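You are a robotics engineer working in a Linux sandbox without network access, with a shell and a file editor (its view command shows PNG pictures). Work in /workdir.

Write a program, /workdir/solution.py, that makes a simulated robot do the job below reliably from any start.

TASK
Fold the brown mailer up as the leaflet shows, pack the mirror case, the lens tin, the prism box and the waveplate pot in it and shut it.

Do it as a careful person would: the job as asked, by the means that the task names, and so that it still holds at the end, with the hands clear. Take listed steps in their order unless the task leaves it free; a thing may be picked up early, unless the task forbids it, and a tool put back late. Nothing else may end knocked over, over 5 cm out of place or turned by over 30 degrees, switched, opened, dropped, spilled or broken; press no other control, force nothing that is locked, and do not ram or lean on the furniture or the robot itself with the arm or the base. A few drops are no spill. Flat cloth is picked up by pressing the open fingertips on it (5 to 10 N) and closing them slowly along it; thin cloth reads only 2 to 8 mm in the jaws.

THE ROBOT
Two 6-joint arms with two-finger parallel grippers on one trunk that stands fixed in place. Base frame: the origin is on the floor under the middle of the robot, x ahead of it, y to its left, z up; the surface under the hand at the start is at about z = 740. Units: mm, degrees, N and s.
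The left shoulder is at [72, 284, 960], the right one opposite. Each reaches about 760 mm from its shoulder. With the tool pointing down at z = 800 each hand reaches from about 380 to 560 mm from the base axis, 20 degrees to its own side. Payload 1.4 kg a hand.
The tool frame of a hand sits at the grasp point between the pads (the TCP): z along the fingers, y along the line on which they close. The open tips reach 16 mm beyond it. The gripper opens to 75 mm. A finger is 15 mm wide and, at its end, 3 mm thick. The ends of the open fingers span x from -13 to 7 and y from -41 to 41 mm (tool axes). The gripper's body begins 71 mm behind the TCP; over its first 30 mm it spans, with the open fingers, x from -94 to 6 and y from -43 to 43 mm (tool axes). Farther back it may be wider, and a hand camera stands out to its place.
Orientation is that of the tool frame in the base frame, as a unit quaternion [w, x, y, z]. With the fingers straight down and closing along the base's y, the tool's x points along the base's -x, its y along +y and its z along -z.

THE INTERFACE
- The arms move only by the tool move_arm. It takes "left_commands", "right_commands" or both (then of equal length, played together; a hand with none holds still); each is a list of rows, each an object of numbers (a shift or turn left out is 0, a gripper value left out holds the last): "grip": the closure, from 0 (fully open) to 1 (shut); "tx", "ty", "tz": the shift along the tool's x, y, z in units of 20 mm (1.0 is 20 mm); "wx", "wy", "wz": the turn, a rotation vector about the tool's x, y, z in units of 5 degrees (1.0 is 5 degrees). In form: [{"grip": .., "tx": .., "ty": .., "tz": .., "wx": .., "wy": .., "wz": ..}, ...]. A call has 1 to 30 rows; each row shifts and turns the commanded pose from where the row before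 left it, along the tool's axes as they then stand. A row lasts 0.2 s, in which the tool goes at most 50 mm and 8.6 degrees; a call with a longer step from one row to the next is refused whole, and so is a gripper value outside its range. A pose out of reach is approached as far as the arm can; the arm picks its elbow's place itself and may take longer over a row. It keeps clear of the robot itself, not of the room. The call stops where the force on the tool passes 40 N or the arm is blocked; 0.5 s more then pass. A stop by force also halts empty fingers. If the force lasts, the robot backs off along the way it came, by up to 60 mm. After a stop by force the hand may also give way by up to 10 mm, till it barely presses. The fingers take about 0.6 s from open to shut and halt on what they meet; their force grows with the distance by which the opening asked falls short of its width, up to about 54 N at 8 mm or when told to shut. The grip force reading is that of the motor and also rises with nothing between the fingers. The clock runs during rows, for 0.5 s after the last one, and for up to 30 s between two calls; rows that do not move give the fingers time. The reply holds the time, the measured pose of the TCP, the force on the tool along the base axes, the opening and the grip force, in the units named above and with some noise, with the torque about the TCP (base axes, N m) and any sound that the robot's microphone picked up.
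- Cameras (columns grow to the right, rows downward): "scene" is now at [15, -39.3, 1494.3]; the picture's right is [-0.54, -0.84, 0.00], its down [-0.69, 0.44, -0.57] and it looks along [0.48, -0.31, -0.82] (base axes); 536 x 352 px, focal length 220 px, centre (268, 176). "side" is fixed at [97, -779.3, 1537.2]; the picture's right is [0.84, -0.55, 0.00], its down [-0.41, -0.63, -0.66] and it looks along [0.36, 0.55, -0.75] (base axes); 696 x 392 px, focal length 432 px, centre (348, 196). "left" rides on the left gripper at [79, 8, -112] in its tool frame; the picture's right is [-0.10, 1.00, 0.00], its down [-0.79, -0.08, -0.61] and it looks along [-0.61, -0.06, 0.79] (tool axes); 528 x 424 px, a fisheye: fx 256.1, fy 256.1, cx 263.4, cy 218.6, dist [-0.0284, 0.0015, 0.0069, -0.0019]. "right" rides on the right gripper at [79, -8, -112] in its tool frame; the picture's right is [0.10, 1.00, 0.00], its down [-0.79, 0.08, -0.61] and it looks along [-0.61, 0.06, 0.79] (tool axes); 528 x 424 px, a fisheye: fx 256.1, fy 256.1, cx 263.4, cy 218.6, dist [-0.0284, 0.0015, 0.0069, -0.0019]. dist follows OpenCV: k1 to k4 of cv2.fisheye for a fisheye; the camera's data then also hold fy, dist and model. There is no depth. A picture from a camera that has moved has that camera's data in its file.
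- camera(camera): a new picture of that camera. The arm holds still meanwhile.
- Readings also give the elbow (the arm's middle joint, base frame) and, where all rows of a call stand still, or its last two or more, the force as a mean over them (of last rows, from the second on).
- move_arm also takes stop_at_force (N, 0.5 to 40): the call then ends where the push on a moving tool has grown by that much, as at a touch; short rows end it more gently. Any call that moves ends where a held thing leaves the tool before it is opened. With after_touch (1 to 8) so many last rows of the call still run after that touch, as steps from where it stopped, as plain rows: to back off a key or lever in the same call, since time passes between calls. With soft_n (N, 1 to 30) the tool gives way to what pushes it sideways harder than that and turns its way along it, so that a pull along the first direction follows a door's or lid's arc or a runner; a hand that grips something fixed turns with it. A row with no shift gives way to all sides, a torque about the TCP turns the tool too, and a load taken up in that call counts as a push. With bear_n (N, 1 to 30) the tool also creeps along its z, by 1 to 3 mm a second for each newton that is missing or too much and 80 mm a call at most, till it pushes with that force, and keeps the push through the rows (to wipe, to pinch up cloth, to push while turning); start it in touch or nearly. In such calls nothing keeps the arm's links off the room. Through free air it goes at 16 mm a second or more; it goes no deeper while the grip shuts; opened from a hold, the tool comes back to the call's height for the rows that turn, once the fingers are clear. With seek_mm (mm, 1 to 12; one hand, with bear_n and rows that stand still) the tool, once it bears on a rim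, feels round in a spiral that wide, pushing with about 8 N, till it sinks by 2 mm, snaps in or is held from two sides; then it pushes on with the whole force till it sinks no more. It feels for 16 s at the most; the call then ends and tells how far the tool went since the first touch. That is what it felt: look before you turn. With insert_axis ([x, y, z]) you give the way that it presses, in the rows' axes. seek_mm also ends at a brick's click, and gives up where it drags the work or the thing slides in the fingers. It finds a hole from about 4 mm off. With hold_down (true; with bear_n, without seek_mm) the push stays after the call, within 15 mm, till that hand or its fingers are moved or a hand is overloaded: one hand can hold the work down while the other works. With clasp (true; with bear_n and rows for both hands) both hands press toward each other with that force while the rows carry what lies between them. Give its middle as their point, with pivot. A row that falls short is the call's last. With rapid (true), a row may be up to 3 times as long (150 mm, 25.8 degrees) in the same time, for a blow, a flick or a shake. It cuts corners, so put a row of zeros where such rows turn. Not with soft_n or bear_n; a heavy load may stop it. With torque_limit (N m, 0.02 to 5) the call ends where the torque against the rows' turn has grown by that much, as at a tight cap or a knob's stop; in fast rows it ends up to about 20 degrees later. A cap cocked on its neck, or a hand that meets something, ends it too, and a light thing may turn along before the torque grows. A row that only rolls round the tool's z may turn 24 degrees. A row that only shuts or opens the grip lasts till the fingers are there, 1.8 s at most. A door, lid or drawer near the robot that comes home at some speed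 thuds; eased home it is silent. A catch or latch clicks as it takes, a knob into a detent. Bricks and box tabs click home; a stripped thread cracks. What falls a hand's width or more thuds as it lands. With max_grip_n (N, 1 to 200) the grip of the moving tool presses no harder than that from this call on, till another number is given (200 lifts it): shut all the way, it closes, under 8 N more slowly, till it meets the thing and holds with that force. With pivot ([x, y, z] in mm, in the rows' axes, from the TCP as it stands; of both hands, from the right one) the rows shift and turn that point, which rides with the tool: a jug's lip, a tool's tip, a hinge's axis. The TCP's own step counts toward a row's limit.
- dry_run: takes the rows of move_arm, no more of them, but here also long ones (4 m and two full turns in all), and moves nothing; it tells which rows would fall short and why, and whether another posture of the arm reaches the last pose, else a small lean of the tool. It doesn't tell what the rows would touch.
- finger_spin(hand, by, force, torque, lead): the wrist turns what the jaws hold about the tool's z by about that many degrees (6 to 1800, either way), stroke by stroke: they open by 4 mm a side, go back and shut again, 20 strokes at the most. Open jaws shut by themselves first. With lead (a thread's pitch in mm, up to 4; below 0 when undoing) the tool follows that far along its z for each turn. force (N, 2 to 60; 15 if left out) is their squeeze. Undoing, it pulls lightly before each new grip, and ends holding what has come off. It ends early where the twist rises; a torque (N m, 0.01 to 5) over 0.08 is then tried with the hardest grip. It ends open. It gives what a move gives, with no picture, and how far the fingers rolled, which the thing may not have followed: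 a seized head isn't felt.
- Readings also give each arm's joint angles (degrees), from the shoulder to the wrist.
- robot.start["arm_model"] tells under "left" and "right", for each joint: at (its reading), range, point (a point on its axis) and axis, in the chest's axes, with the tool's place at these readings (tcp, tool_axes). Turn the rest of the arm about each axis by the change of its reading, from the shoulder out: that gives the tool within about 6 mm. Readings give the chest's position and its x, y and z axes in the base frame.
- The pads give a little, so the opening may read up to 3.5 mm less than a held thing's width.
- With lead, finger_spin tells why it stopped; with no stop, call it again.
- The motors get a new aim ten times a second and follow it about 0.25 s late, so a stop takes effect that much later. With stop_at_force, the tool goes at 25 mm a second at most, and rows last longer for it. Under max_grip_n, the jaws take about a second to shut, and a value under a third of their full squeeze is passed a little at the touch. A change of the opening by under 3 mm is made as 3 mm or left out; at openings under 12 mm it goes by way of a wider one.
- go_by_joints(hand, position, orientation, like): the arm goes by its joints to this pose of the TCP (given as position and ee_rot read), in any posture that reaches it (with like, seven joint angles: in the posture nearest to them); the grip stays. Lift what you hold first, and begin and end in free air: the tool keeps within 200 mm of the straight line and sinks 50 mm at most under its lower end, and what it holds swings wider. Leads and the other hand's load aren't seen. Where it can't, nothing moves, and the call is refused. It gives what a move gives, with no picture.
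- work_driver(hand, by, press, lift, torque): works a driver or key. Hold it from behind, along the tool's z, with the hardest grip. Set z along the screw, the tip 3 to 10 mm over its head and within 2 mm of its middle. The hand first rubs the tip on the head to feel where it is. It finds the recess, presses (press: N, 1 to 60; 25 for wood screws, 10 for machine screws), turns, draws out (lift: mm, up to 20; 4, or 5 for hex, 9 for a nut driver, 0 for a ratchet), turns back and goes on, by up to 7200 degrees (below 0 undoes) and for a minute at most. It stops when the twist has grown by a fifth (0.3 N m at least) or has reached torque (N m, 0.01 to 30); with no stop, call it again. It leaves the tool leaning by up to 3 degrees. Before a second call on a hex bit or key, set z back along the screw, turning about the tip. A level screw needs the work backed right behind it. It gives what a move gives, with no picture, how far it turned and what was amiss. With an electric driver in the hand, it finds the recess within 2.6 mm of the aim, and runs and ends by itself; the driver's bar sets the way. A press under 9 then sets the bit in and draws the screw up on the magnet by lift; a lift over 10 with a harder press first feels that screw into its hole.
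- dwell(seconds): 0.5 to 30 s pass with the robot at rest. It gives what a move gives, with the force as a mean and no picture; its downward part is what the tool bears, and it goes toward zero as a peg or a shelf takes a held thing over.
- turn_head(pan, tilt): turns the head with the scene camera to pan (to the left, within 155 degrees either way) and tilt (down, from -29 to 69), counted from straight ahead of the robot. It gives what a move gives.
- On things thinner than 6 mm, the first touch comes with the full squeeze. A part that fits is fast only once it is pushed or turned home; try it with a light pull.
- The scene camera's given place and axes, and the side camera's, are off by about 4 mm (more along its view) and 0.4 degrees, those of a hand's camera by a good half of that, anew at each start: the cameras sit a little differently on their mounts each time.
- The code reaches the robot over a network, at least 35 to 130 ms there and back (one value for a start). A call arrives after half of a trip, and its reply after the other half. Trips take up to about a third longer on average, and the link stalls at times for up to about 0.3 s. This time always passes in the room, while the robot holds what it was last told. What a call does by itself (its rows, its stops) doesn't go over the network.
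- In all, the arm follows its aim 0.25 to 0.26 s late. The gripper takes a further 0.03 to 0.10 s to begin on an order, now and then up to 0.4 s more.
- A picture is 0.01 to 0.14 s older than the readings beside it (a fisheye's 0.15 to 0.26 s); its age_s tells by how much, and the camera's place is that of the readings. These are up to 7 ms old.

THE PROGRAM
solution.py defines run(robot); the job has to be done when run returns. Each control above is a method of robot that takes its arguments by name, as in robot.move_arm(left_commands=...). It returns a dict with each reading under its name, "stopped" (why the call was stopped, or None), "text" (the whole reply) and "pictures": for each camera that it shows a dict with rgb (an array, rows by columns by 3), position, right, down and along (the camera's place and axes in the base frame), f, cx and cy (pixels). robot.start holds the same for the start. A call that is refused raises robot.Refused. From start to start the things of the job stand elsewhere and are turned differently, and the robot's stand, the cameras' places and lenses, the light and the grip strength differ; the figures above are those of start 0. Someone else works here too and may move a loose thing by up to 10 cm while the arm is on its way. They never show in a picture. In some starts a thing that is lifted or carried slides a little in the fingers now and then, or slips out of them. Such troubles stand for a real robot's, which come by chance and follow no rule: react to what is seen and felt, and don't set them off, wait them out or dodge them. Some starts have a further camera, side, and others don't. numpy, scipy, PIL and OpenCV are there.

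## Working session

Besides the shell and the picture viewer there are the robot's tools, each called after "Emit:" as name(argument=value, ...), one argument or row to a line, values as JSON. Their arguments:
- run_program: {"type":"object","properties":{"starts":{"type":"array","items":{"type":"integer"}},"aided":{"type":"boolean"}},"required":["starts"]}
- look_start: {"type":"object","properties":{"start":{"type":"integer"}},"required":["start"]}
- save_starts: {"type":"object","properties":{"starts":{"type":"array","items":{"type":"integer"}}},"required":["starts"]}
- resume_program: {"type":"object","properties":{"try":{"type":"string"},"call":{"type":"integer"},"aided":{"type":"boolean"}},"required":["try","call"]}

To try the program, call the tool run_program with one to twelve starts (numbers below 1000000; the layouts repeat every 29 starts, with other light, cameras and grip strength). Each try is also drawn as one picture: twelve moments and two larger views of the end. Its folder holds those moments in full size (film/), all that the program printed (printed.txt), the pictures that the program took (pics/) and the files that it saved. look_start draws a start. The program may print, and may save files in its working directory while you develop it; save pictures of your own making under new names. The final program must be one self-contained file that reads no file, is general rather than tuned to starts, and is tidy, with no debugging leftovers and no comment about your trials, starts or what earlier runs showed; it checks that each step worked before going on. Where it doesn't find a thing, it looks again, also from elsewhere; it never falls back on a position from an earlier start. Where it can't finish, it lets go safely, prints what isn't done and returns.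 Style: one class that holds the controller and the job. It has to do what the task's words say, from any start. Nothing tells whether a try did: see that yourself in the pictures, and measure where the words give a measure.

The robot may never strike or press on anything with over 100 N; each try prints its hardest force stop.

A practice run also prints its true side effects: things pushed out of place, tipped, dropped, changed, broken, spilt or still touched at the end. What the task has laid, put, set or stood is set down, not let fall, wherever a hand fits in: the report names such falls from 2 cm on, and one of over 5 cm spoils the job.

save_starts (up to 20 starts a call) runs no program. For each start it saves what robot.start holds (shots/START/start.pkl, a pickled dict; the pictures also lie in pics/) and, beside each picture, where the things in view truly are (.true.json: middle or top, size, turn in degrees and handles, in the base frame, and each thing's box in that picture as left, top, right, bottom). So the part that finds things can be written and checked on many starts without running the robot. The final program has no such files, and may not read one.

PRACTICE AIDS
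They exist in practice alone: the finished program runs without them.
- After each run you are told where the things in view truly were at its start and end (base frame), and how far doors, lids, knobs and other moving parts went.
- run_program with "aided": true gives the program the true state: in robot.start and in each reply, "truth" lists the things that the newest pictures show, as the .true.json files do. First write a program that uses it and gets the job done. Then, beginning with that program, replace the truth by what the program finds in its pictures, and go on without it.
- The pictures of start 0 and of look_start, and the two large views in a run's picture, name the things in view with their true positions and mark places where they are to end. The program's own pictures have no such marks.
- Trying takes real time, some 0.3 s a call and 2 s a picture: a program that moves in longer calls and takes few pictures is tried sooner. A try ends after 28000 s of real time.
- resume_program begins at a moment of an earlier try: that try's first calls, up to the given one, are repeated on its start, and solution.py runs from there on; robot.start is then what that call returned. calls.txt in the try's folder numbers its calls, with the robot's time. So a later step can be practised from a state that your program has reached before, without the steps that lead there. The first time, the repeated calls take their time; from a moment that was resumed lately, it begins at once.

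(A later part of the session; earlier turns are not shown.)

```bash
cd /workdir && cat src/a_head.py src/b_arm.py
```

```text
"""Folds a roll-end mailer from its flat blank, packs four things in it and shuts it.

Units are mm, degrees and N. The mailer frame has its origin on the table under the middle
of the mailer's floor, +Y toward the lid, +X to the right of that and +Z up.
"""
import re
from contextlib import suppress
from itertools import product
from types import SimpleNamespace

import cv2
import numpy as np
from scipy.ndimage import gaussian_filter1d
from scipy.optimize import least_squares
from scipy.spatial.transform import Rotation

HANDS = ('left', 'right')
SIDE = {'left': -1, 'right': 1}
OTHER = {'left': 'right', 'right': 'left'}
TRIES = 4                 # how often a step is tried
TABLE = 740.0
CARD = 3.0
TIP = 16.0
WORLD = np.eye(4)
# Boxes round the robot's trunk and the feet of its arms, and the trunk's top edge.
TRUNK = np.array([[(-200, -425, 0), (157, 425, 855)], [(0, 240, 0), (120, 360, 965)], [(0, -360, 0), (120, -240, 965)]])
TRUNK_EDGE = np.array([165, 0, 895])
MAP_LOW, MAP_SIZE, MAP_STEP = np.array([100., -800.]), (800, 1600), 4.     # the map of the table

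JOINTS = [0, 1, 3, 4, 5, 6]                                  # the readings that are real joints
PLAY = np.array([.18, .6, .35, .38, .3, .33])                # how far friction leaves each joint behind
STIFFNESS = np.array([72., 72., 72., 9., 9., 9.]) * 1000     # N mm per radian
FLEX = .11                                                   # what the links add to the motors' give
# Errors of an arm's readings: joint zeros, tilt of its foot, sag of two joints, seat of its camera, shift of its foot.
ERROR_MEAN = np.r_[0, -.2, .5, 0, 0, 0, 0, -.3, .1, .62, np.zeros(9)]
ERROR_SPREAD = np.r_[.6, .7, .6, 4.5, 3, 3.5, .5, .5, .08, .1, 2.5, 2.5, 3., .3, .3, .3, 30, 30, 30]
AHEAD = np.array([0., 5, 98, 77, 90, 0])                     # the posture in which the tool's place reads true

# The mailer's panels: the panel each hangs on, a point of the crease, the crease's axis and the corners.
PANELS = {
    'floor': (None, None, None, [(-108.2, -66.4), (108.2, -66.4), (108.2, 66.4), (-108.2, 66.4)]),
    'front wall': ('floor', (0, -66.4), (-1, 0), [(-104.8, -129), (104.8, -129), (104.8, -66.4), (-104.8, -66.4)]),
    'back wall': ('floor', (0, 66.4), (1, 0), [(-104.8, 66.4), (104.8, 66.4), (104.8, 129), (-104.8, 129)]),
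    'lid': ('back wall', (0, 129), (1, 0), [(-96.6, 129), (96.6, 129), (96.6, 258.6), (-96.6, 258.6)]),
    'tuck flap': ('lid', (0, 258.6), (1, 0), [(-92.3, 258.6), (92.3, 258.6), (91.8, 302), (87, 311), (77, 315.6),
                                              (-77, 315.6), (-87, 311), (-91.8, 302)]),
}
SIDE_PANELS = {
    'front ear': ('front wall', [(104.8, -69.5), (104.8, -127.2), (142, -124.8), (167, -111.3), (167, -69.5)]),
    'back ear': ('back wall', [(104.8, 69.5), (104.8, 127.2), (142, 124.8), (167, 111.3), (167, 69.5)]),
    'outer wall': ('floor', [(108.2, -68), (108.2, 68), (171.2, 68), (171.2, -68)]),
    'wall top': ('outer wall', [(171.2, -63.6), (171.2, 63.6), (178, 63.6), (178, -63.6)]),
    'inner wall': ('wall top', [(178, -63.4), (178, 63.4), (238.8, 60.7), (238.8, -60.7)]),
    'wing': ('lid', [(96.6, 131), (96.6, 252.5), (150.7, 233.5), (150.7, 186.7), (134.8, 158.5), (117, 139.3)]),
}
PANELS.update({f'{hand} {name}': (parent if parent in PANELS else f'{hand} {parent}', (side * corners[0][0], 0),
                                  (0, -side), np.multiply(corners, (side, 1)))
               for hand, side in SIDE.items() for name, (parent, corners) in SIDE_PANELS.items()})
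MIDDLE = (0, 60, 0)       # the middle of the flat blank
# The lies [x, y, yaw] at which the mailer is worked on: sideways, by the hand at its front, and with the lid away.
SIDEWAYS = {'right': np.array([395., -40., -12.]), 'left': np.array([395., 40., 192.])}
UPRIGHT = np.array([380., 0., -90.])
# Views of the flat blank for the left hand: x, y, z, heading, lean ahead and lean outward.
FIRST_VIEWS = [(310, 150, 884, 0, 10, 0), (330, 100, 834, -75, 0, 0), (310, 120, 810, -20, -15, 0),
               (400, 120, 840, -30, 0, 25)]
SECOND_VIEWS = [(330, 60, 830, -75, 0, 0), (370, 170, 820, -15, -5, 40), (400, 20, 860, -90, 0, 25),
                (300, 40, 830, 0, -15, 0)]

# The things: length, width, whether round, colour against the table's, and the size of the white label.
THINGS = {
    'mirror case': (52, 52, False, (.3, .55, 1.1), (41, 41)),
    'lens tin': (48, 48, True, (1.05, 1.05, 1.15), (33, 33)),
    'prism box': (58, 40, False, (1.05, .3, .25), (48, 31)),
    'waveplate pot': (42, 42, True, (1.45, 1.45, 1.45), (28, 28)),
}
HEIGHT = 18.
BROWN = (1.2, .85, .55)   # the card's colour against the table's
SHADE = 9.                # what changes more slowly than over this length is taken for shade
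PITCHES = (15, 25, 0, 35, 45, -15, -28, -36)    # how a hand may lean to shift a thing, the best first
DRAW = 70.                # how far a thing is slid at a time
# Where each thing is lowered into the mailer (X, Y), to which Y it is then eased, and the hand's pitch.
SLOTS = {
    'mirror case': (29, 27, 37, 35),
    'lens tin': (-31, 29, 39, 35),
    'prism box': (-33, -23, -17, 19),
    'waveplate pot': (31, -24, -22, 19),
}

# Views of the table for the left hand, when a thing is missing: x, y, z and heading.
SEARCH_VIEWS = [(310, 130, 900, 60), (310, 400, 900, -80), (420, 420, 900, 20), (450, 200, 900, 0)]

# Cut edges of the right half of the flat blank, anticlockwise.
OUTLINE = [
    [(11, -129), (104, -129)],
    [(106, -127.2), (142, -124.8), (167, -111.3), (167, -73)],
    [(180, -63.4), (238.8, -60.7), (238.8, -48)],
    [(238.8, -22), (238.8, 22)],
    [(238.8, 48), (238.8, 60.7), (180, 63.4)],
    [(167, 73), (167, 111.3), (142, 124.8), (115, 126.7)],
    [(117, 139.3), (134.8, 158.5), (150.7, 186.7), (150.7, 233.5), (98, 252)],
    [(92.3, 262), (91.8, 300)],
    [(77, 315.6), (0, 315.6)],
]


def pose(place=(0, 0, 0), axes=np.eye(3)):
    matrix = np.eye(4)
    matrix[:3, :3], matrix[:3, 3] = axes, place
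    return matrix


def turn(x=0., y=0., z=0.):
    """The rotation matrix of a rotation vector in degrees."""
    return cv2.Rodrigues(np.radians(np.array([x, y, z], float)))[0]


def turn_of(axes):
    """The rotation vector, in degrees, of a rotation matrix."""
    return np.degrees(Rotation.from_matrix(axes[:3, :3]).as_rotvec())


def shift(values):
    """The pose of three shifts and a rotation vector."""
    return pose(values[:3], turn(*values[3:]))


def flat(x, y, yaw):
    """The frame of something that lies on the table."""
    return pose((x, y, TABLE), turn(z=yaw))


def yaw_of(frame):
    return np.degrees(np.arctan2(frame[1, 0], frame[0, 0]))


def wrap(angle, period=360):
    return (angle + period / 2) % period - period / 2


def inverse(frame):
    return pose(-frame[:3, :3].T @ frame[:3, 3], frame[:3, :3].T)


def apply(frame, points):
    return np.asarray(points, float) @ frame[:3, :3].T + frame[:3, 3]


def unit(vector):
    vector = np.asarray(vector, float)
    return vector / (np.linalg.norm(vector, axis=-1, keepdims=True) + 1e-12)


def polar(angle):
    return np.array([np.cos(np.radians(angle)), np.sin(np.radians(angle))])


def lean(heading, x=0., y=0.):
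    """Tool axes: fingers down, the gripper's body toward the heading, then leant toward x and y."""
    return turn(-y, x) @ turn(z=heading) @ np.diag([-1., 1., -1.])


def aim(point, axes, force=(0, 0, 0), width=None, finger=0.):
    """A waypoint: a fingertip at a point, pushing with a force. finger is the tip's y on the tool."""
    place = np.asarray(point, float) - axes @ (0, finger, TIP)
    return SimpleNamespace(pose=pose(place, axes), force=np.asarray(force, float), width=width)


def blend(first, second, share):
    """The waypoint part of the way from one waypoint to another."""
    a, b = first.pose, second.pose
    axes = a[:3, :3] @ turn(*share * turn_of(inverse(a) @ b))
    tips = apply(a, (0, 0, TIP)) * (1 - share) + apply(b, (0, 0, TIP)) * share
    return aim(tips, axes, first.force * (1 - share) + second.force * share,
               first.width * (1 - share) + second.width * share)


def swept(hinge, axis, angle, radius, behind=0.):
    """A point on a panel that has turned up about a hinge, or behind it, and the panel's normal there.

    axis is the level direction in which the panel points at an angle of zero.
    """
    (cos, sin), axis, up = polar(angle), np.asarray(axis, float), np.array([0, 0, 1.])
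    along, normal = cos * axis + sin * up, cos * up - sin * axis
    return hinge + radius * along - behind * normal, normal, along


def camera_pose(picture):
    axes = np.array([picture['right'], picture['down'], picture['along']]).T
    return pose(picture['position'], Rotation.from_matrix(axes).as_matrix())


def project(picture, camera, points):
    """The pixels of points, which are given in the same frame as the camera's pose."""
    seen = (points - camera[:3, 3]) @ camera[:3, :3]
    if picture.get('model') == 'fisheye':
        radius = np.hypot(seen[..., 0], seen[..., 1]) + 1e-9
        angle = np.arctan2(radius, seen[..., 2])
        bent = angle * np.polyval([*picture['dist'][::-1], 1], angle ** 2)
        scale = np.where(angle < 1.4, bent / radius, 1e3)
    else:
        scale = 1 / np.maximum(seen[..., 2], 1e-3)
    focal = (picture['f'], picture.get('fy', picture['f']))
    return seen[..., :2] * scale[..., None] * focal + (picture['cx'], picture['cy'])


def top_view(picture, camera, low, size, step, level=TABLE):
    """The picture laid onto a level plane, in square pixels from a low corner on: columns along x, rows along y."""
    x, y = np.meshgrid(*[start + step * np.arange(int(length / step)) for start, length in zip(low, size)])
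    pixels = np.clip(project(picture, camera, np.stack([x, y, np.full(x.shape, level)], -1)), -9, 9999)
    image = cv2.remap(picture['rgb'].astype(np.float32), pixels.astype(np.float32), None, cv2.INTER_CUBIC)
    return np.maximum(image, 0) + 4


def cast(camera, points, level=TABLE):
    """Where a camera sees these points against a level plane."""
    eye = camera[:3, 3]
    return eye[:2] + (points[..., :2] - eye[:2]) * (eye[2] - level) / np.maximum(eye[2] - points[..., 2:], 5)


def fill(image, corners, value=1):
    """Paints the convex hull of corners given in pixels."""
    cv2.fillConvexPoly(image, cv2.convexHull(np.round(np.multiply(corners, 16)).astype(np.int32)), value, shift=4)


def blur(image, sigma):
    return cv2.GaussianBlur(image.astype(np.float32), (0, 0), sigma)


def grow(mask, radius):
    return cv2.distanceTransform((~mask).astype(np.uint8), cv2.DIST_L2, 5) <= radius


def footprint(name, place=(0, 0, 0), margin=0.):
    """Points round a thing that lies at a place [x, y, yaw]."""
    length, width, is_round = THINGS[name][:3]
    if is_round:
        points = (length / 2 + margin) * polar(np.arange(0, 360, 15)).T
    else:
        points = np.array([(1, 1), (-1, 1), (-1, -1), (1, -1)]) * (length / 2 + margin, width / 2 + margin)
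    return points @ turn(z=place[2])[:2, :2].T + place[:2]


def thing_template(name, yaw, drift, step, ground, upturned):
    """How a thing looks in a top view at the level of its top, as logarithms. Its foot lies off by drift."""
    colour, label = THINGS[name][3:]
    size = int(80 / step) | 1
    image = np.full((size * 4, size * 4, 3), ground, np.float32)
    top = footprint(name, (0, 0, yaw))
    label = np.array([(1, 1), (-1, 1), (-1, -1), (1, -1)]) * label / 2 @ turn(z=yaw)[:2, :2].T
    body = [(np.r_[top, top + drift], np.minimum(colour, 1.15) * .62), (top, colour)]
    for corners, paint in body if upturned else body + [(label, [1.45] * 3), (label * .7, [1.15] * 3)]:
        fill(image, corners * 4 / step + size * 2 - .5, np.array(paint, float).tolist())
    image = np.log(blur(cv2.resize(image, (size, size), interpolation=cv2.INTER_AREA), 1))
    return image - blur(image, SHADE / step)


def creases(**values):
    """Values by the names of the panels."""
    return {name.replace('_', ' '): value for name, value in values.items()}


def panel_frames(angles):
    """Where each panel of the flat blank has got to, in the mailer frame, with the creases at these angles."""
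    frames = {}
    for name, (parent, crease, axis, _) in PANELS.items():
        frames[name] = frames.get(parent, WORLD)
        if angles.get(name):
            axes, point = turn(*np.multiply(axis, angles[name])), np.array([*crease, CARD / 2])
            frames[name] = frames[parent] @ pose(point - axes @ point, axes)
    return frames


def panel_corners(angles):
    """The corners of both faces of each panel."""
    return [apply(frame, [(x, y, z) for x, y in PANELS[name][3] for z in (0, CARD)])
            for name, frame in panel_frames(angles).items()]


def panel_distances(angles, points):
    """How far points are from the nearest panel."""
    distances = []
    for name, frame in panel_frames(angles).items():
        local, outline = apply(inverse(frame), points), np.array(PANELS[name][3])
        distances.append(np.linalg.norm(local - np.clip(local, (*outline.min(0), 0), (*outline.max(0), CARD)), axis=-1))
    return np.min(distances, 0)


def outline_points(step=4):
    """Points on the top of the flat blank's cut edges, and the edges' outward normals."""
    points, normals = [], []
    for line in OUTLINE:
        for a, b in zip(np.array(line[:-1], float), np.array(line[1:], float)):
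            length, along = np.linalg.norm(b - a), unit(b - a)
            for distance in np.linspace(3, length - 3, int((length - 6) / step) + 1):
                points.append([*(a + distance * along), CARD])
                normals.append([along[1], -along[0], 0])
    return [np.r_[half, np.multiply(half, (-1, 1, 1))] for half in (points, normals)]


class MailerPacker:
    """Drives the two arms and does the job. A step that cannot be done raises a RuntimeError."""

    def __init__(self, robot):
        self.robot = robot
        self.now = robot.start
        self.arms = {hand: self.new_arm(hand) for hand in HANDS}
        self.mailer = flat(420, 0, 0)   # the mailer frame in the base frame
        self.angles = {}          # how far the mailer's creases are folded
        self.eye_error = np.zeros(6)   # how the scene camera sits off its given pose
        self.pan = None           # where the head has been turned to
        self.side = 1             # -1 while waypoints are mirrored, for the mailer's other side
        self.views = []           # where the hand cameras stood over the flat blank
        self.lies = []            # the places [x, y, yaw] at which the flat blank has lain
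        self.things = {}          # the places [x, y, yaw] of the things that are not packed yet
        self.parked = {}          # where things have been set aside
        self.tabs = dict.fromkeys(HANDS, 0)       # how many tabs of each side are home
        self.clicked = dict.fromkeys(HANDS, 0)    # how many have ever been heard to click
        self.packed = []
        self.fallen = set()       # things that have slipped out of the fingers at the box, and may lie upturned
< truncated lines 320-490 >
... 64 * directions[4] * np.sign(directions[4] @ (points[4] - points[5]))
        palm, camera, bracket, *fingers = apply(tool, [
            (-44, 0, -95), (84, 0, -116), (0, 0, -120),
            (-30, -half - 10, -60), (-30, half + 10, -60), (0, -half, 8), (0, half, 8)])
        links = [(points[1], 42, points[2], 42), (points[2], 42, points[3], 42), (points[3], 42, housing, 40),
                 (points[4], 40, points[5], 42), (points[5], 42, palm, 52), (camera, 22, bracket, 12),
                 (fingers[0], 36, fingers[2], 10), (fingers[1], 36, fingers[3], 10)]
        return np.concatenate([np.linspace((*a, first), (*b, second), 7) for a, first, b, second in links])

    def trunk_gap(self, hand, joints):
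        """How far a hand's camera and palm keep from the trunk, as the robot itself reckons it."""
        points = apply(self.chain(hand, joints)[0], [(81, 0, -116), (-44, 0, -46)])
        return min((np.linalg.norm(points - np.clip(points, *box), axis=1) - (31, 89)).min() for box in TRUNK)

    def clearance(self, hand, postures, obstacle):
        """How far an arm keeps from the mailer, the things, the trunk and some spheres, in each of these postures."""
        spheres = np.array([self.spheres(hand, joints) for joints in postures])
        points = spheres[..., :3]
        apart = (np.linalg.norm(points[:, :, None] - obstacle[:, :3], axis=-1) - obstacle[:, 3]).min(-1)
        card = panel_distances(self.angles, apply(inverse(self.mailer), points))
        gaps = (np.min([apart, card, points[..., 2] - TABLE - HEIGHT], 0) - spheres[..., 3]).min(1)
        return np.minimum(gaps, [self.trunk_gap(hand, joints) + 15 for joints in postures])

    def swing(self, goals, frame=None, still=0):
        """Takes hands by their joints to a waypoint each, and lifts the arms on the way as far as they need it.

        Jaws that are to shut do so at the start, and jaws that are to open do so at the end.
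        """
        routes, widths = {}, {}
        for hand, goal in goals.items():
            arm, goal = self.arms[hand], self.in_base(goal, frame)
            start, (end, miss) = arm.joints, self.posture(hand, goal.pose)
            if miss > 6:
                raise RuntimeError(f'the {hand} hand cannot reach {goal.pose[:3, 3].round()}')
            widths[hand] = arm.width if goal.width is None else goal.width
            arm.width = min(arm.width, widths[hand])
            other = self.spheres(OTHER[hand], self.arms[OTHER[hand]].joints)
            wanted, risk = np.clip(self.clearance(hand, [start, end], other).min() - 3, 4, 25), np.inf
            for lifts in sorted(product(range(0, 37, 12), repeat=2), key=sum):
                corners = [start, *(np.array([start, end]) - np.outer(lifts, np.eye(6)[1])), end]
                route = np.concatenate([np.linspace(a, b, int(np.ceil(np.abs(b - a).max() / 5)) + 1)[1:]
                                        for a, b in zip(corners, corners[1:])] + [[end]])
                gaps = self.clearance(hand, route, other)
                if gaps.min() >= wanted or np.exp(-gaps / 5).sum() < risk:
                    routes[hand], risk = route, np.exp(-gaps / 5).sum()
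                if gaps.min() >= wanted:
                    break
            self.remark(risk > .5, f'swing {hand} risk {risk:.1f} ends {self.clearance(hand, [start, end], other).round()}')
        rows = max(map(len, routes.values())) + still
        self.send({hand: [self.command(hand, joints, np.zeros(3), self.arms[hand].width) for joints in route[:-1]]
                   + [self.command(hand, route[-1], np.zeros(3), widths[hand]) for _ in range(rows - len(route) + 1)]
                   for hand, route in routes.items()})

    def command(self, hand, joints, force, width):
        """The pose to ask for, so that the soft arm reaches these joints and pushes with this force."""
        arm = self.arms[hand]
        before = arm.command
        tool, points, directions = self.chain(hand, joints)
        torques = (np.cross(apply(tool, (0, 0, TIP)) - points, force) * directions).sum(1)
        arm.slack = np.clip(arm.slack + (joints - arm.joints) / .05, -1, 1)
        asked = joints + arm.slack * PLAY + np.degrees(torques / STIFFNESS)
        arm.command = self.chain(hand, np.clip(asked, *(arm.limits + (.3, -.3)).T))[0]
        arm.joints, arm.force, arm.width = joints, force, width
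        return before, arm.command, width

    def send(self, commands):
        """Plays commands in as many rows and calls as they take.

        Card that springs out of the jaws stops a call as if something were lost, and the rest is sent again.
        """
        commands = {hand: list(route) for hand, route in commands.items()}
        while commands[next(iter(commands))]:
            rows, owners = {hand: [] for hand in commands}, []
            for index, together in enumerate(zip(*commands.values())):
                changes = [inverse(before) @ after for before, after, _ in together]
                parts = int(max(max(np.linalg.norm(change[:3, 3]) / 48, np.linalg.norm(turn_of(change)) / 8.3)
                                for change in changes)) + 1
                if len(owners) + parts > 30:
                    break
                owners += [index] * parts
                for hand, change, (_, _, width) in zip(commands, changes, together):
                    spin = turn_of(change) / parts
                    for part in range(parts):
                        values = np.r_[turn(*-part * spin) @ change[:3, 3] / parts / 20, spin / 5,
                                       np.clip(1 - width / 75, 0, 1)]
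                        rows[hand].append(dict(zip(('tx', 'ty', 'tz', 'wx', 'wy', 'wz', 'grip'), values.tolist())))
            reply = self.call('move_arm', **{hand + '_commands': part for hand, part in rows.items()})
            lost = re.search(r'row (\d+).*left the tool', reply['stopped'] or '')
            if (reply['stopped'] and (self.carrying or not lost)) or any('out of reach' in key for key in reply):
                for hand in HANDS:
                    self.resync(hand)
                raise RuntimeError(reply['stopped'] or 'a pose is out of reach')
            done = owners[min(int(lost[1]), len(owners)) - 1] if lost else owners[-1] + 1
            for hand, route in commands.items():
                del route[:done]
                if lost:
                    route[0] = (self.read_tool(hand), *route[0][1:])
            if lost and len(commands) == 1:
                idle = OTHER[hand]
                self.send({idle: [(self.read_tool(idle), self.arms[idle].command, self.arms[idle].width)]})

    def guide(self, paths, axes, frame=None, **pace):
        """Goes through waypoints one by one, and makes up along these axes for what the soft arms are off at each."""
        frame = self.work() if frame is None else frame
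        offsets = {hand: np.zeros(3) for hand in paths}
        for points in zip(*paths.values()):
            for _ in range(2):
                self.move({hand: [SimpleNamespace(**{**vars(point), 'pose': pose(offsets[hand]) @ point.pose})]
                           for hand, point in zip(paths, points)}, frame, **pace)
                misses = [(apply(point.pose, (0, 0, TIP)) - apply(inverse(frame) @ self.tool(hand), (0, 0, TIP))) * axes
                          for hand, point in zip(paths, points)]
                for hand, miss in zip(paths, misses):
                    offsets[hand] = np.clip(offsets[hand] + .7 * miss, -12, 12)
                if np.abs(misses).max() < 4:
                    break
            self.note('guide %s' % offsets[hand].round(), *paths)

    def reaches(self, hand, waypoint):
        """Whether a hand gets to a waypoint of the base frame with ease, clear of the robot and of the mailer."""
        joints, miss = self.posture(hand, waypoint.pose)
        low, high = self.safe_range(hand)
        wrist = apply(waypoint.pose, (-44, 0, -250)) - self.arms[hand].points[0]
        if miss > .5 or (joints < low + 3).any() or (joints > high - 3).any() or np.hypot(*wrist[:2]) < 190:
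            return False
        spheres = self.spheres(hand, joints, waypoint.width)
        card = panel_distances(self.angles, apply(inverse(self.mailer), spheres[:, :3])) - spheres[:, 3]
        return self.trunk_gap(hand, joints) > 4 and card.min() > -4

    def skirt(self, hand, waypoint):
        """Moves a waypoint of the base frame ahead as far as it takes to keep the hand off the trunk."""
        while self.trunk_gap(hand, self.posture(hand, waypoint.pose)[0]) < 8 and waypoint.pose[0, 3] < 380:
            waypoint.pose[0, 3] += 4
        return waypoint

    def facing(self, hand, point):
        """The direction and the distance of a point from an arm's foot."""
        away = (np.asarray(point)[..., :2] - self.arms[hand].points[0][:2]).T
        return np.degrees(np.arctan2(away[1], away[0])).T, np.hypot(*away).T

    def home(self, *hands):
        """Takes hands that are in free air out to their sides, clear of the scene camera's view."""
        self.swing({hand: aim((240, -SIDE[hand] * 470, 970), lean(-SIDE[hand] * 30), width=75)
                    for hand in hands or HANDS}, WORLD)
        self.anchor(*hands or HANDS)

    def anchor(self, *hands):
        """Gives hands in free air their command anew as a pose, since it drifts over many relative steps."""
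        for hand in hands:
            arm = self.arms[hand]
            x, y, z, w = Rotation.from_matrix(arm.command[:3, :3]).as_quat().tolist()
            with suppress(RuntimeError):
                self.call('go_by_joints', hand=hand, position=arm.command[:3, 3].tolist(), orientation=[w, x, y, z],
                          like=self.now[hand + '_joint angles'])

    # ------------------------------------------------------------------ the flat blank

    def look(self, hand):
        """A picture from a hand's camera, with the camera's true pose in the base frame."""
        picture = self.call('camera', camera=hand)['pictures'][hand]
        picture['mount'] = inverse(self.read_tool(hand)) @ camera_pose(picture)
        picture['joints'] = self.read_joints(hand)
        return picture, self.tool(hand) @ picture['mount'] @ shift(self.arms[hand].errors[10:16])

    @staticmethod
    def card_edges(picture, camera, points, normals, reach):
        """Searches across the expected cut edges for the step from brown card to the table."""
        image = cv2.GaussianBlur(picture['rgb'].astype(np.float32), (0, 0), .6)
        pixels = project(picture, camera, points)
        along = unit(project(picture, camera, points + np.cross((0, 0, .5), normals)) - pixels)
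        across = along[:, ::-1] * (1, -1)
        across *= np.sign((across * (project(picture, camera, points + normals / 2) - pixels)).sum(1))[:, None]
        offsets = np.arange(-reach - 6, reach + 6.1, .5)
        line = pixels[:, None] + across[:, None] * offsets[:, None]
        profile = np.mean([cv2.remap(image, (line + side * along[:, None]).astype(np.float32), None,
                                     cv2.INTER_LINEAR) for side in (-1, 0, 1)], 0)
        smooth = gaussian_filter1d(profile, 1.5, axis=1) + 5
        inside, outside = smooth[:, 4:-20], smooth[:, 20:-4]
        warmth = outside[..., 0] / outside[..., 2]
        likely = ((inside[..., 0] / inside[..., 2] > 1.22 * warmth) & (inside[..., 0] > 45)
                  & (outside.mean(-1) > .55 * inside.mean(-1)))
        fall = -gaussian_filter1d(profile, 1.5, axis=1, order=1)[:, 12:-12]
        fall = (fall[..., 0] - .7 * np.median(warmth[likely] if likely.any() else 1) * fall[..., 2]) / inside[..., 0]
        each = np.arange(len(points))
        best = np.clip(np.where(likely, fall, 0).argmax(1), 1, fall.shape[1] - 2)
        before, peak, after = (fall[each, best + i] for i in (-1, 0, 1))
        found = likely[each, best] & (peak > .02) & (peak > before) & (peak > after)
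        distance = offsets[12:-12][best] + .25 * (before - after) / np.minimum(before - 2 * peak + after, -1e-9)
        return found, (pixels + across * distance[:, None])[found], across[found]

    def fit_blank(self, picture, camera, reaches=(25, 18, 10, 6, 4, 3, 3)):
        """Refines a camera's pose in the mailer frame on the flat blank's outline; counts the points that fit."""
        points, normals = outline_points()
        for reach in reaches:
            found, edges, across = self.card_edges(picture, camera, points, normals, reach)
            for _ in range(5):
                misses = [((project(picture, camera @ shift(change), points[found]) - edges) * across).sum(1)
                          for change in np.r_[np.zeros((1, 6)), .01 * np.eye(6)]]
                slopes = (np.array(misses[1:]) - misses[0]) / .01
                weighted = slopes / (1 + (misses[0] / max(.5, reach / 6)) ** 2)
                damping = np.diag([.01] * 3 + [.1] * 3)
                camera = camera @ shift(-np.linalg.solve(weighted @ slopes.T + damping, weighted @ misses[0]))
        return camera, int((np.abs(misses[0]) < .5).sum())

    def fit_arms(self):
        """Finds the arms' errors and the blank's places that explain all views of it. Gives its latest frame."""
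        def unpack(values):
            errors, lies = np.split(values, [2 * len(ERROR_MEAN)])
            return dict(zip(HANDS, errors.reshape(2, -1))), lies.reshape(-1, 3)

        def misses(values):
            errors, lies = unpack(values)
            result = [((lies - self.lies) / (8, 8, .7)).ravel()]
            for hand in HANDS:
                off = self.true_chain(hand, AHEAD, errors[hand])[0] - self.chain(hand, AHEAD)[0]
                result += [(errors[hand] - ERROR_MEAN) / ERROR_SPREAD, off[:3, 3] / 2.5]
            for hand, lie, picture, camera in self.views:
                seen = flat(*lies[lie]) @ camera @ inverse(picture['mount'] @ shift(errors[hand][10:16]))
                change = inverse(seen) @ self.true_chain(hand, picture['joints'], errors[hand])[0]
                result.append(np.r_[change[:3, 3] / .6, turn_of(change) / .12])
            return np.concatenate(result)

        start = np.r_[self.arms['left'].errors, self.arms['right'].errors, np.ravel(self.lies)]
        fit = least_squares(misses, start, loss='soft_l1', f_scale=2.5, max_nfev=25, ftol=1e-4)
        errors, lies = unpack(fit.x)
        for hand in HANDS:
            self.arms[hand].errors = errors[hand]
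        return flat(*lies[-1])

    def view_blank(self, hand):
        """Takes a view of the flat blank with a hand's camera and learns from it."""
        picture, camera = self.look(hand)
        camera, count = self.fit_blank(picture, inverse(self.mailer) @ camera)
        self.remark(count < 90, f'no view {hand}')
        if count >= 90:
            self.views.append((hand, len(self.lies) - 1, picture, camera))
            self.mailer = self.fit_arms()
```

```bash
cd /workdir && cat src/d_see.py src/f_job.py
```

```text
    # ------------------------------------------------------------------ the scene camera

    def glance(self, pan=0):
        """A picture from the scene camera, with the camera's true pose."""
        if pan != self.pan:
            self.call('turn_head', pan=pan, tilt=60)
            self.pan = pan
        picture = self.call('camera', camera='scene')['pictures']['scene']
        return picture, camera_pose(picture) @ shift(self.eye_error)

    def hidden(self, camera, low, shape, step):
        """The part of a top view of the table that the robot hides."""
        mask = np.zeros(shape, np.uint8)
        from_head = camera[2, 3] > TABLE + 500
        mask[:, :max(0, int(((cast(camera, TRUNK_EDGE) if from_head else TRUNK_EDGE)[0] - low[0]) / step))] = 1
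        for hand in HANDS if from_head else ():
            for *point, radius in self.spheres(hand, self.read_joints(hand)):
                scale = (camera[2, 3] - TABLE) / (camera[2, 3] - point[2])
                middle = ((cast(camera, np.array(point)) - low) / step).round().astype(int)
                cv2.circle(mask, middle.tolist(), int((radius + 12) * scale / step), 1, -1)
        return mask > 0

    def card_view(self, picture, camera, low, size, step, afar=False):
        """A top view of how much each spot looks like brown card, and where it shows either card or table.

        Card in shade is less brown, so each spot is compared with the card next to it. The table's hue
        changes with the light, and may be warmer in the parts that are known to lie afar from the mailer.
        """
        image = top_view(picture, camera, low, size, step)
        light = image.mean(-1)
        seen = (light > 12) & ~self.hidden(camera, low, light.shape, step)
        warmth = (image[..., 0] - image[..., 2]) / (image[..., 0] + image[..., 2])
        lit = seen & (light > .6 * np.percentile(light[seen], 70))
        rough = warmth - np.percentile(warmth[lit], 30)
        table = lit & ~grow(blur(rough, 4 / step) > np.where(afar, .2, .1), 12 / step) & (rough > -.1)
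        local = [blur(values * table, 50 / step) / (blur(table, 50 / step) + 1e-6) for values in (warmth, light)]
        warmth -= local[0]
        usual = np.median(warmth[lit & (warmth > .1)])
        smooth = blur(warmth, 2 / step)
        nearby = cv2.dilate(smooth * seen, np.ones((int(14 / step) | 1,) * 2))
        card = np.clip(warmth / np.clip(nearby, .5 * usual, usual), ~grow(smooth < .35 * usual, 6 / step), 1)
        for x, y, radius in self.clutter + [(*place[:2], 45) for place in self.things.values()]:
            rows, columns = np.ogrid[:len(seen), :len(seen[0])]
            seen &= np.hypot(low[0] + step * columns - x, low[1] + step * rows - y) > radius
        dark = blur(light, 2 / step) < .66 * local[1]
        if all(self.tabs.values()):     # the box's shaded walls are hardly browner than the table at their feet
            card[~dark & (smooth < .55 * usual) & grow(dark & (card > .6), 16 / step)] = 0
        return card, seen & ~grow(dark & ~grow(card > .6, 3 / step), 3 / step)

    @staticmethod
    def silhouette(camera, frame, angles, low, shape, step, level=TABLE):
        """The mailer as the camera sees it against a level plane, in a top view."""
        mask = np.zeros((shape[0] * 3, shape[1] * 3), np.uint8)
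        for corners in panel_corners(angles):
            fill(mask, (cast(camera, apply(frame, corners), level) - low) / step * 3 + 1, 255)
        return cv2.resize(mask, shape[::-1], interpolation=cv2.INTER_AREA) / np.float32(255)

    def search_mailer(self, picture, camera, angles, yaws):
        """The mailer's rough frame, anywhere on the table, at one of these yaws."""
        low, step = np.array([-200., -900.]), 6.
        card, seen = self.card_view(picture, camera, low, (1300, 1800), step)
        evidence, middle, best = ((2 * card - 1) * seen).astype(np.float32), apply(self.mailer, MIDDLE)[:2], []
        for yaw in yaws:
            frame = flat(*middle, yaw) @ pose(np.negative(MIDDLE))
            template = self.silhouette(camera, frame, angles, middle - 390, (130, 130), step)
            _, score, _, corner = cv2.minMaxLoc(cv2.matchTemplate(evidence, template, cv2.TM_CCORR))
            best.append((score, *(frame[:2, 3] + low + np.multiply(corner, step) + 390 - middle), yaw))
        return flat(*max(best)[1:])

    def fit_mailer(self, picture, camera, mailer, angles, spreads):
        """Fits the mailer's silhouette from a frame and angles on. spreads names what may change: creases,
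        'place' or the 'camera'. The result tells how much of the outline agrees with the card that is seen.
        """
        step, low = 2., mailer[:2, 3] + 40 * mailer[:2, 1] - 380
        near = sum(self.silhouette(camera, mailer, folds, low, (380, 380), step) for folds in ({}, angles)) > 0
        card, seen = self.card_view(picture, camera, low, (760, 760), step, ~grow(near, 30 / step))
        surely = np.clip((card - .35) / .55, 0, 1)     # the card casts a warm glow on the table next to it
        measured = [name for name in spreads if name in PANELS]
        spread = np.r_[np.full(3, spreads.get('place', 0.)), spreads.get('camera', 0.) * np.r_[4, 4, 6, .4, .4, .4],
                       [spreads[name] for name in measured], 1]
        nudges = np.r_[1, 1, .4, 1, 1, 3, .08, .08, .3,
                       [.4 if name in ('back wall', 'lid') else 1.5 for name in measured], 0]
        free = np.flatnonzero(spread)

        def state(values):
            changed = {name: angles.get(name, 0) + value for name, value in zip(measured, values[9:])}
            return mailer @ shift([*values[:2], 0, 0, 0, values[2]]), {**angles, **changed}

        def drawn(values):
            frame, folds = state(values)
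            return self.silhouette(camera, inverse(camera @ shift(values[3:9]) @ inverse(camera)) @ frame, folds,
                                   low, card.shape, step)

        def missed(values, sigma):
            model = drawn(values)
            edge = np.hypot(*np.gradient(blur(model, 1), step))
            return model, edge, blur((surely - blur(model, 1) - values[-1] * edge) * seen, sigma)

        def cost(values, miss, limit):
            return limit ** 2 * np.arctan((miss / limit) ** 2).sum() + ((values[free] / spread[free]) ** 2).sum()

        values = np.zeros(len(spread))
        for sigma, limit in [(8, 1), (8, 1), (5, .5), (5, .5), (3, .3), (2, .3), (1.5, .2), (1, .2), (1, .2)]:
            model, edge, miss = missed(values, sigma)
            changes = [(drawn(values + nudges * (np.arange(len(values)) == i)) - model) / nudges[i] for i in free[:-1]]
            slopes = np.array([blur(blur(change, 1) * seen, sigma) for change in changes] + [blur(edge * seen, sigma)])
            slopes, prior = slopes.reshape(len(free), -1), 1 / spread[free] ** 2
            weighted = slopes / (1 + (miss.ravel() / limit) ** 4)
            stride = np.zeros(len(values))
            stride[free] = np.linalg.solve(weighted @ slopes.T + np.diag(prior),
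                                           weighted @ miss.ravel() - prior * values[free])
            values = min((values + share * stride for share in (0, .3, 1, 1.8)),
                         key=lambda tried: cost(tried, missed(tried, sigma)[2], limit))
        model = drawn(values) > .5
        wrong = (model != (card > .5)) & seen
        rim = grow(model, 5) & grow(~model, 5) & seen
        return SimpleNamespace(state=state(values), eye=values[3:9], agrees=1 - wrong[rim].mean(),
                               wrong=wrong.sum() + 6 * ((values[9:-1] / spread[9:-1]) ** 2).sum())

    def locate(self, *outcomes, hand=None, **spreads):
        """Finds the mailer again, with the scene camera or a hand's, and tells whether it lies where it did.

        The outcomes are sets of angles that its creases may have by now. The spreads name the
        creases to be measured, with how many degrees they may be off those.
        """
        spreads = {'place': 10, **creases(**spreads)}
        if any(self.tabs.values()):     # a locked side keeps the front and back walls square
            spreads = {name: spread for name, spread in spreads.items() if name not in ('front wall', 'back wall')}
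        guesses = [{**self.angles, **outcome} for outcome in outcomes or [{}]]
        for pan in (0, 0, 25, -25):
            picture, camera = self.look(hand) if hand else self.glance(pan)
            fits = [self.fit_mailer(picture, camera, self.mailer, angles, spreads) for angles in guesses]
            if max(fit.agrees for fit in fits) < .86:
                yaws = yaw_of(self.mailer) + np.arange(-60, 61, 4)
                for angles in guesses:
                    rough = self.search_mailer(picture, camera, angles, yaws)
                    rough = self.fit_mailer(picture, camera, rough, angles, {'place': 20}).state[0]
                    fits.append(self.fit_mailer(picture, camera, rough, angles, spreads))
            fit = min(fits, key=lambda fit: fit.wrong)
            self.report(fits, fit, spreads)
            if fit.agrees > .7:
                change = inverse(self.mailer) @ fit.state[0]
                self.mailer, self.angles = fit.state
                return np.hypot(*change[:2, 3]) < 14 and abs(yaw_of(change)) < 5
        raise RuntimeError('the mailer is not to be seen as it should be')

    def survey(self):
        """Finds the flat blank, and what else on the table looks like card."""
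        self.home()
        picture, camera = self.glance()
        self.mailer = self.search_mailer(picture, camera, {}, range(0, 360, 4))
        self.locate(place=20)
        card, seen = self.card_view(picture, camera, MAP_LOW, MAP_SIZE, MAP_STEP)
        blank = grow(self.silhouette(camera, self.mailer, {}, MAP_LOW, card.shape, MAP_STEP) > 0, 12 / MAP_STEP)
        count, patches = cv2.connectedComponents(((card > .5) & seen & ~blank).astype(np.uint8))
        for patch in range(1, count):
            (x, y), radius = cv2.minEnclosingCircle(np.argwhere(patches == patch)[:, ::-1].astype(np.float32))
            x, y = MAP_LOW + MAP_STEP * np.array([x, y])
            if x > 600 and abs(y) < 450 and radius > 3:
                self.clutter.append((x, y, MAP_STEP * radius + 8))

    # ------------------------------------------------------------------ laying the blank out

    def calibrate(self, views):
        """Learns the errors of the arms and of the scene camera from views of the flat blank."""
        self.lies.append([*self.mailer[:2, 3], yaw_of(self.mailer)])
        middle, known = apply(self.mailer, MIDDLE), len(self.views)
        start = self.mailer
        for hand in HANDS:
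            out = -SIDE[hand]
            for x, y, z, heading, ahead, outward in views:
                point = (x, out * y + .5 * middle[1], z)
                heading = out * heading + .5 * np.degrees(np.arctan2(middle[1], 400))
                self.swing({hand: aim(point, lean(heading, ahead, out * outward), width=75)}, WORLD, still=2)
                self.view_blank(hand)
            self.home(hand)
        self.mailer = start
        self.locate()
        stayed = np.abs(self.mailer - start)[:2, 3].max() < 4 and abs(yaw_of(inverse(start) @ self.mailer)) < 1
        worked = stayed and all(sum(view[0] == hand for view in self.views[known:]) > 1 for hand in HANDS)
        if not worked:
            del self.views[known:]
        frame = self.fit_arms()
        if not worked:
            raise RuntimeError('the hand cameras have not seen the blank lie still')
        self.mailer = frame
        self.eye_error += self.fit_mailer(*self.glance(), self.mailer, {}, {'camera': 1}).eye

    def way(self, goal, shares):
        """The blank's frames at these shares of its way to a lie. Its corners do not swing out toward the leaflet."""
        start = np.r_[apply(self.mailer, MIDDLE)[:2], yaw_of(self.mailer)]
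        end = np.r_[apply(flat(*goal), MIDDLE)[:2], start[2] + wrap(goal[2] - start[2])]
        frames = [flat(*start + share * (end - start)) @ pose(np.negative(MIDDLE)) for share in (0, 1, *shares)]
        corners = np.concatenate(panel_corners({}))
        first, last, *farthest = (apply(frame, corners)[:, 0].max() for frame in frames)
        return [pose((min(0, last + (1 - share) * max(first - last, 0) - x), 0, 0)) @ frame
                for share, frame, x in zip(shares, frames[2:], farthest)]

    def stroke(self, goal):
        """Plans as much of the way to a lie as two fingertips can slide the blank: their tracks on the table."""
        spots = np.array([(x, y, CARD + 1) for x in range(-220, 221, 20) for y in range(-110, 301, 20)
                          if abs(x) < (85 if y > 115 else 230 if abs(y) < 50 else 145)])
        apart = np.linalg.norm(spots[:, None] - spots, axis=-1)
        for share in (1, .7, .5, .35, .2):
            frames = self.way(goal, np.linspace(0, share, 6))
            tracks = np.array([apply(frame, spots) for frame in frames])
            strain = {}
            for hand in HANDS:
                distances = self.facing(hand, tracks)[1]
                fits = ((tracks[..., 0] > 305) & (distances > 245) & (distances < 535)).all(0)
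                strain[hand] = np.where(fits, np.maximum(distances.max(0) - 430, 0), np.inf)
            clear = (tracks[:, :, None, 1] - tracks[:, None, :, 1]).min(0) > 180
            merit = np.minimum(apart, 330) - .5 * (strain['left'][:, None] + strain['right'])
            merit[~clear | (apart <= 250)] = -np.inf
            if merit.max() > -np.inf:
                pair = np.unravel_index(merit.argmax(), merit.shape)
                return {hand: tracks[:, spot] for hand, spot in zip(HANDS, pair)}, frames[-1]
        raise RuntimeError('the mailer is out of reach')

    def slide(self, goal, press=6.):
        """Presses two fingertips on the flat blank and slides it toward a lie."""
        def touching(hand, point, height=0., force=(0, 0, 0)):
            bearing, distance = self.facing(hand, point)
            pitch = np.clip((distance - 380) / 5, 0, 30)
            return aim(point + (0, 0, height), turn(z=bearing) @ lean(0, -pitch), force, 0)

        tracks, frame = self.stroke(goal)
        paths = {hand: [touching(hand, point, 0, (.5 * press + .4) * along - (0, 0, press))
                        for point, along in zip(track, unit(np.gradient(track, axis=0)))]
                 for hand, track in tracks.items()}
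        self.swing({hand: touching(hand, track[0], 90) for hand, track in tracks.items()}, WORLD)
        self.move({hand: [touching(hand, track[0], 12)] for hand, track in tracks.items()}, WORLD)
        self.move({hand: [touching(hand, track[0]), touching(hand, track[0], 0, (0, 0, -press)), paths[hand][0]]
                   for hand, track in tracks.items()}, WORLD, mm=5)
        self.move({hand: path[1:-1] for hand, path in paths.items()}, WORLD, mm=12)
        self.guide({hand: path[-1:] for hand, path in paths.items()}, (1, 1, 0), WORLD, mm=12)
        self.move({hand: [touching(hand, track[-1], 0, (0, 0, -press))] for hand, track in tracks.items()}, WORLD)
        self.rise(*HANDS, height=90)
        self.mailer = frame
        self.home()
        self.locate(place=25)

    def find_blank(self):
        """Finds the flat blank, learns from it and chooses to which side its lid is to point."""
        self.survey()
        self.calibrate(FIRST_VIEWS)
        self.first = min(HANDS, key=lambda hand: abs(wrap(SIDEWAYS[hand][2] - yaw_of(self.mailer))))

    def clear_table(self):
        """Sets aside the things that are in the way of the folding or hard to reach."""
        self.find_things()
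        self.table = self.bare_table()
        for attempt in range(8):
            crowded = self.crowded(SIDEWAYS[self.first])
            waiting = [name for name in self.things if not self.is_ready(name, crowded)]
            if waiting:
                self.set_aside(waiting[attempt % len(waiting)], crowded)
                self.find_things()

    def lay_out(self):
        """Slides the blank to the table's middle, with its lid to one side."""
        for _ in range(6):
            if self.lies_at(SIDEWAYS[self.first], 14, 4.5):
                self.calibrate(SECOND_VIEWS)
                return
            self.slide(SIDEWAYS[self.first])

    # ------------------------------------------------------------------ checks

    def blank_is_known(self):
        self.locate(place=25)
        return bool(self.views)

    def table_is_clear(self):
        self.locate(place=25)
        crowded = self.crowded(SIDEWAYS[self.first])
        return len(self.things) == len(THINGS) and all(self.is_ready(name, crowded) for name in self.things)

    def blank_is_laid_out(self):
        self.locate()
        return self.lies_at(SIDEWAYS[self.first], 20, 6)

    def walls_are_loose(self, _):
        self.locate(*[creases(front_wall=front, back_wall=back) for front, back in ((28, 8), (5, 8), (0, 0))],
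                    place=6, front_wall=6, back_wall=2)
        return self.angles['front wall'] > 14

    def back_wall_stands(self, _):
        self.locate(*[creases(back_wall=angle, left_back_ear=-angle / 9, right_back_ear=-angle / 9)
                      for angle in (86, 50, 8)], front_wall=5, back_wall=10, lid=3)
        return self.angles['back wall'] > 78

    def front_wall_stands(self, _):
        self.locate(*[creases(front_wall=angle, left_front_ear=-angle / 9, right_front_ear=-angle / 9)
                      for angle in (87, 55, 20)], front_wall=10, back_wall=5, lid=2)
        return self.angles['front wall'] > 74

    def ears_are_in(self, worker):
        ears = f'{worker} front ear', f'{worker} back ear'
        self.locate(dict.fromkeys(ears, 90), dict.fromkeys(ears, 0), place=6, back_wall=5)
        return self.angles[ears[1]] > 45

    def side_is_raised(self, worker):
        wall = f'{worker} outer wall'
        self.locate({wall: 40}, {wall: 0}, place=6, back_wall=3, **{wall: 8})
        return self.angles[wall] > 26

    def back_wall_is_square(self, _):
        self.locate(creases(back_wall=88), {}, place=4, back_wall=5)
        return self.angles['back wall'] > 82

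    def side_is_locked(self, worker):
        """A side is locked if its tabs have been heard to click and it is seen to stand."""
        panels = [f'{worker} {name}' for name in ('outer wall', 'wall top', 'inner wall')]
        self.locate(*[dict(zip(panels, angles)) for angles in ((90, 85, 95), (45, 50, 25), (40, 0, 0))], place=6, lid=2)
        self.clicked[worker] = max(self.clicked[worker], self.tabs[worker])
        self.tabs[worker] = self.clicked[worker] if self.angles[panels[0]] >= 80 else 0
        return self.tabs[worker] > 0

    def wing_is_folded(self, worker):
        wing = f'{worker} wing'
        self.locate(*[{wing: angle} for angle in (96, 55, 5)], lid=4, **{wing: 10})
        return self.angles[wing] > 88

    def flap_is_folded(self, _):
        self.locate(creases(lid=-15, tuck_flap=55), {}, lid=6, tuck_flap=10)
        return self.angles['tuck flap'] > 35

    def is_packed(self, name):
        """A thing that has been taken over the box is packed if it is seen in there, or else nowhere outside."""
        if name not in self.look_inside():
            self.find_things(doubted=self.fallen & {name})
            if name in self.packed:
                print(f'The {name} is not to be made out in the box, but it is nowhere outside.')
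        self.home()
        self.locate(lid=3, tuck_flap=3, left_wing=6, right_wing=6)
        return name in self.packed

    def is_shut(self, worker):
        """From the head a lid that is half open looks like a shut one, so a hand looks from the side."""
        outcomes = [creases(lid=lid, tuck_flap=tuck)
                    for lid, tuck in ((90, 90), (75, 97), (47, 67), (25, 60), (-10, 55))]
        self.locate(*outcomes, lid=4, tuck_flap=5)
        self.assign(worker)
        self.swing({worker: aim((210, 40, 160), lean(90, 45), width=75)}, still=2)
        self.locate(*outcomes, hand=worker, place=4, lid=8, tuck_flap=5)
        self.home(worker)
        return self.angles['lid'] > 86

    # ------------------------------------------------------------------ the job

    def steps(self):
        """The steps in their order: what each is for, its action, its check and what both are given."""
        first, second = self.first, OTHER[self.first]
        return [
            ('find the blank', self.find_blank, self.blank_is_known),
            ('clear the table', self.clear_table, self.table_is_clear),
            ('lay the blank out', self.lay_out, self.blank_is_laid_out),
            ('loosen the walls', self.loosen_walls, self.walls_are_loose, first),
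            ('stand the back wall up', self.fold_back_wall, self.back_wall_stands, first),
            ('stand the front wall up', self.fold_front_wall, self.front_wall_stands, first),
            *[(f'fold the {hand} ears in', self.fold_ears, self.ears_are_in, hand) for hand in (first, second)],
            *[(f'raise the {hand} side', self.raise_side, self.side_is_raised, hand) for hand in (second, first)],
            ('square the back wall', self.square_back_wall, self.back_wall_is_square, first),
            *[(f'roll the {hand} side in', self.roll_side, self.side_is_locked, hand) for hand in (first, second)],
            *[(f'fold the {hand} wing', self.fold_wing, self.wing_is_folded, hand) for hand in (first, second)],
            ('fold the tuck flap', self.fold_tuck, self.flap_is_folded, 'right'),
            *[(f'pack the {name}', self.put_in, self.is_packed, name) for name in SLOTS],
            ('shut the lid', self.shut_lid, self.is_shut, 'left'),
        ]

    def retreat(self):
        """Sets down what is carried, lets go of the mailer, draws the fingers out of it and takes both hands home."""
        with suppress(RuntimeError):
            if self.carrying:
                self.take_back()
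        holder, self.holder, self.carrying = self.holder, None, None
        pinning = {hand: self.now[hand + '_width'] < .8 and self.now[hand + '_contact_force'][2] > 12 for hand in HANDS}
        for hand in sorted(HANDS, key=lambda hand: pinning[hand] or hand == holder):
            tool, width = self.aimed(hand), self.now[hand + '_width']
            wider = min(75, width + 30) if width > .8 else 0
            for back, opening in () if pinning[hand] else ((0, None), (2, wider), (50, wider), (95, wider)):
                with suppress(RuntimeError):
                    self.move({hand: [aim(apply(tool, (0, 0, TIP - back)), tool[:3, :3], width=opening)]}, WORLD,
                              mm=15, still=2)
            with suppress(RuntimeError):
                self.rise(hand, height=120)
        self.home()

    def attempt(self, purpose, action, check, *arguments):
        """Tries a step once, and tells whether it has worked. After a mishap it frees the hands and looks again."""
        try:
            action(*arguments)
            return check(*arguments)
        except RuntimeError as mishap:
            print(f'Trying to {purpose}: {mishap}')
            self.note(f'MISHAP {purpose}: {mishap}')
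        self.retreat()
        check(*arguments)
        return False

    def do_job(self):
        for number in range(len(self.steps())):
            step = self.steps()[number]
            try:
                if not any(self.attempt(*step) for _ in range(TRIES)):
                    raise RuntimeError(f'I could not {step[0]}')
            except Exception as trouble:
                with suppress(RuntimeError):
                    self.retreat()
                print(f'Stopped: {trouble}. Not done:', '; '.join(step[0] for step in self.steps()[number:]))
                return
        print('The mailer is folded, packed and shut.')
```

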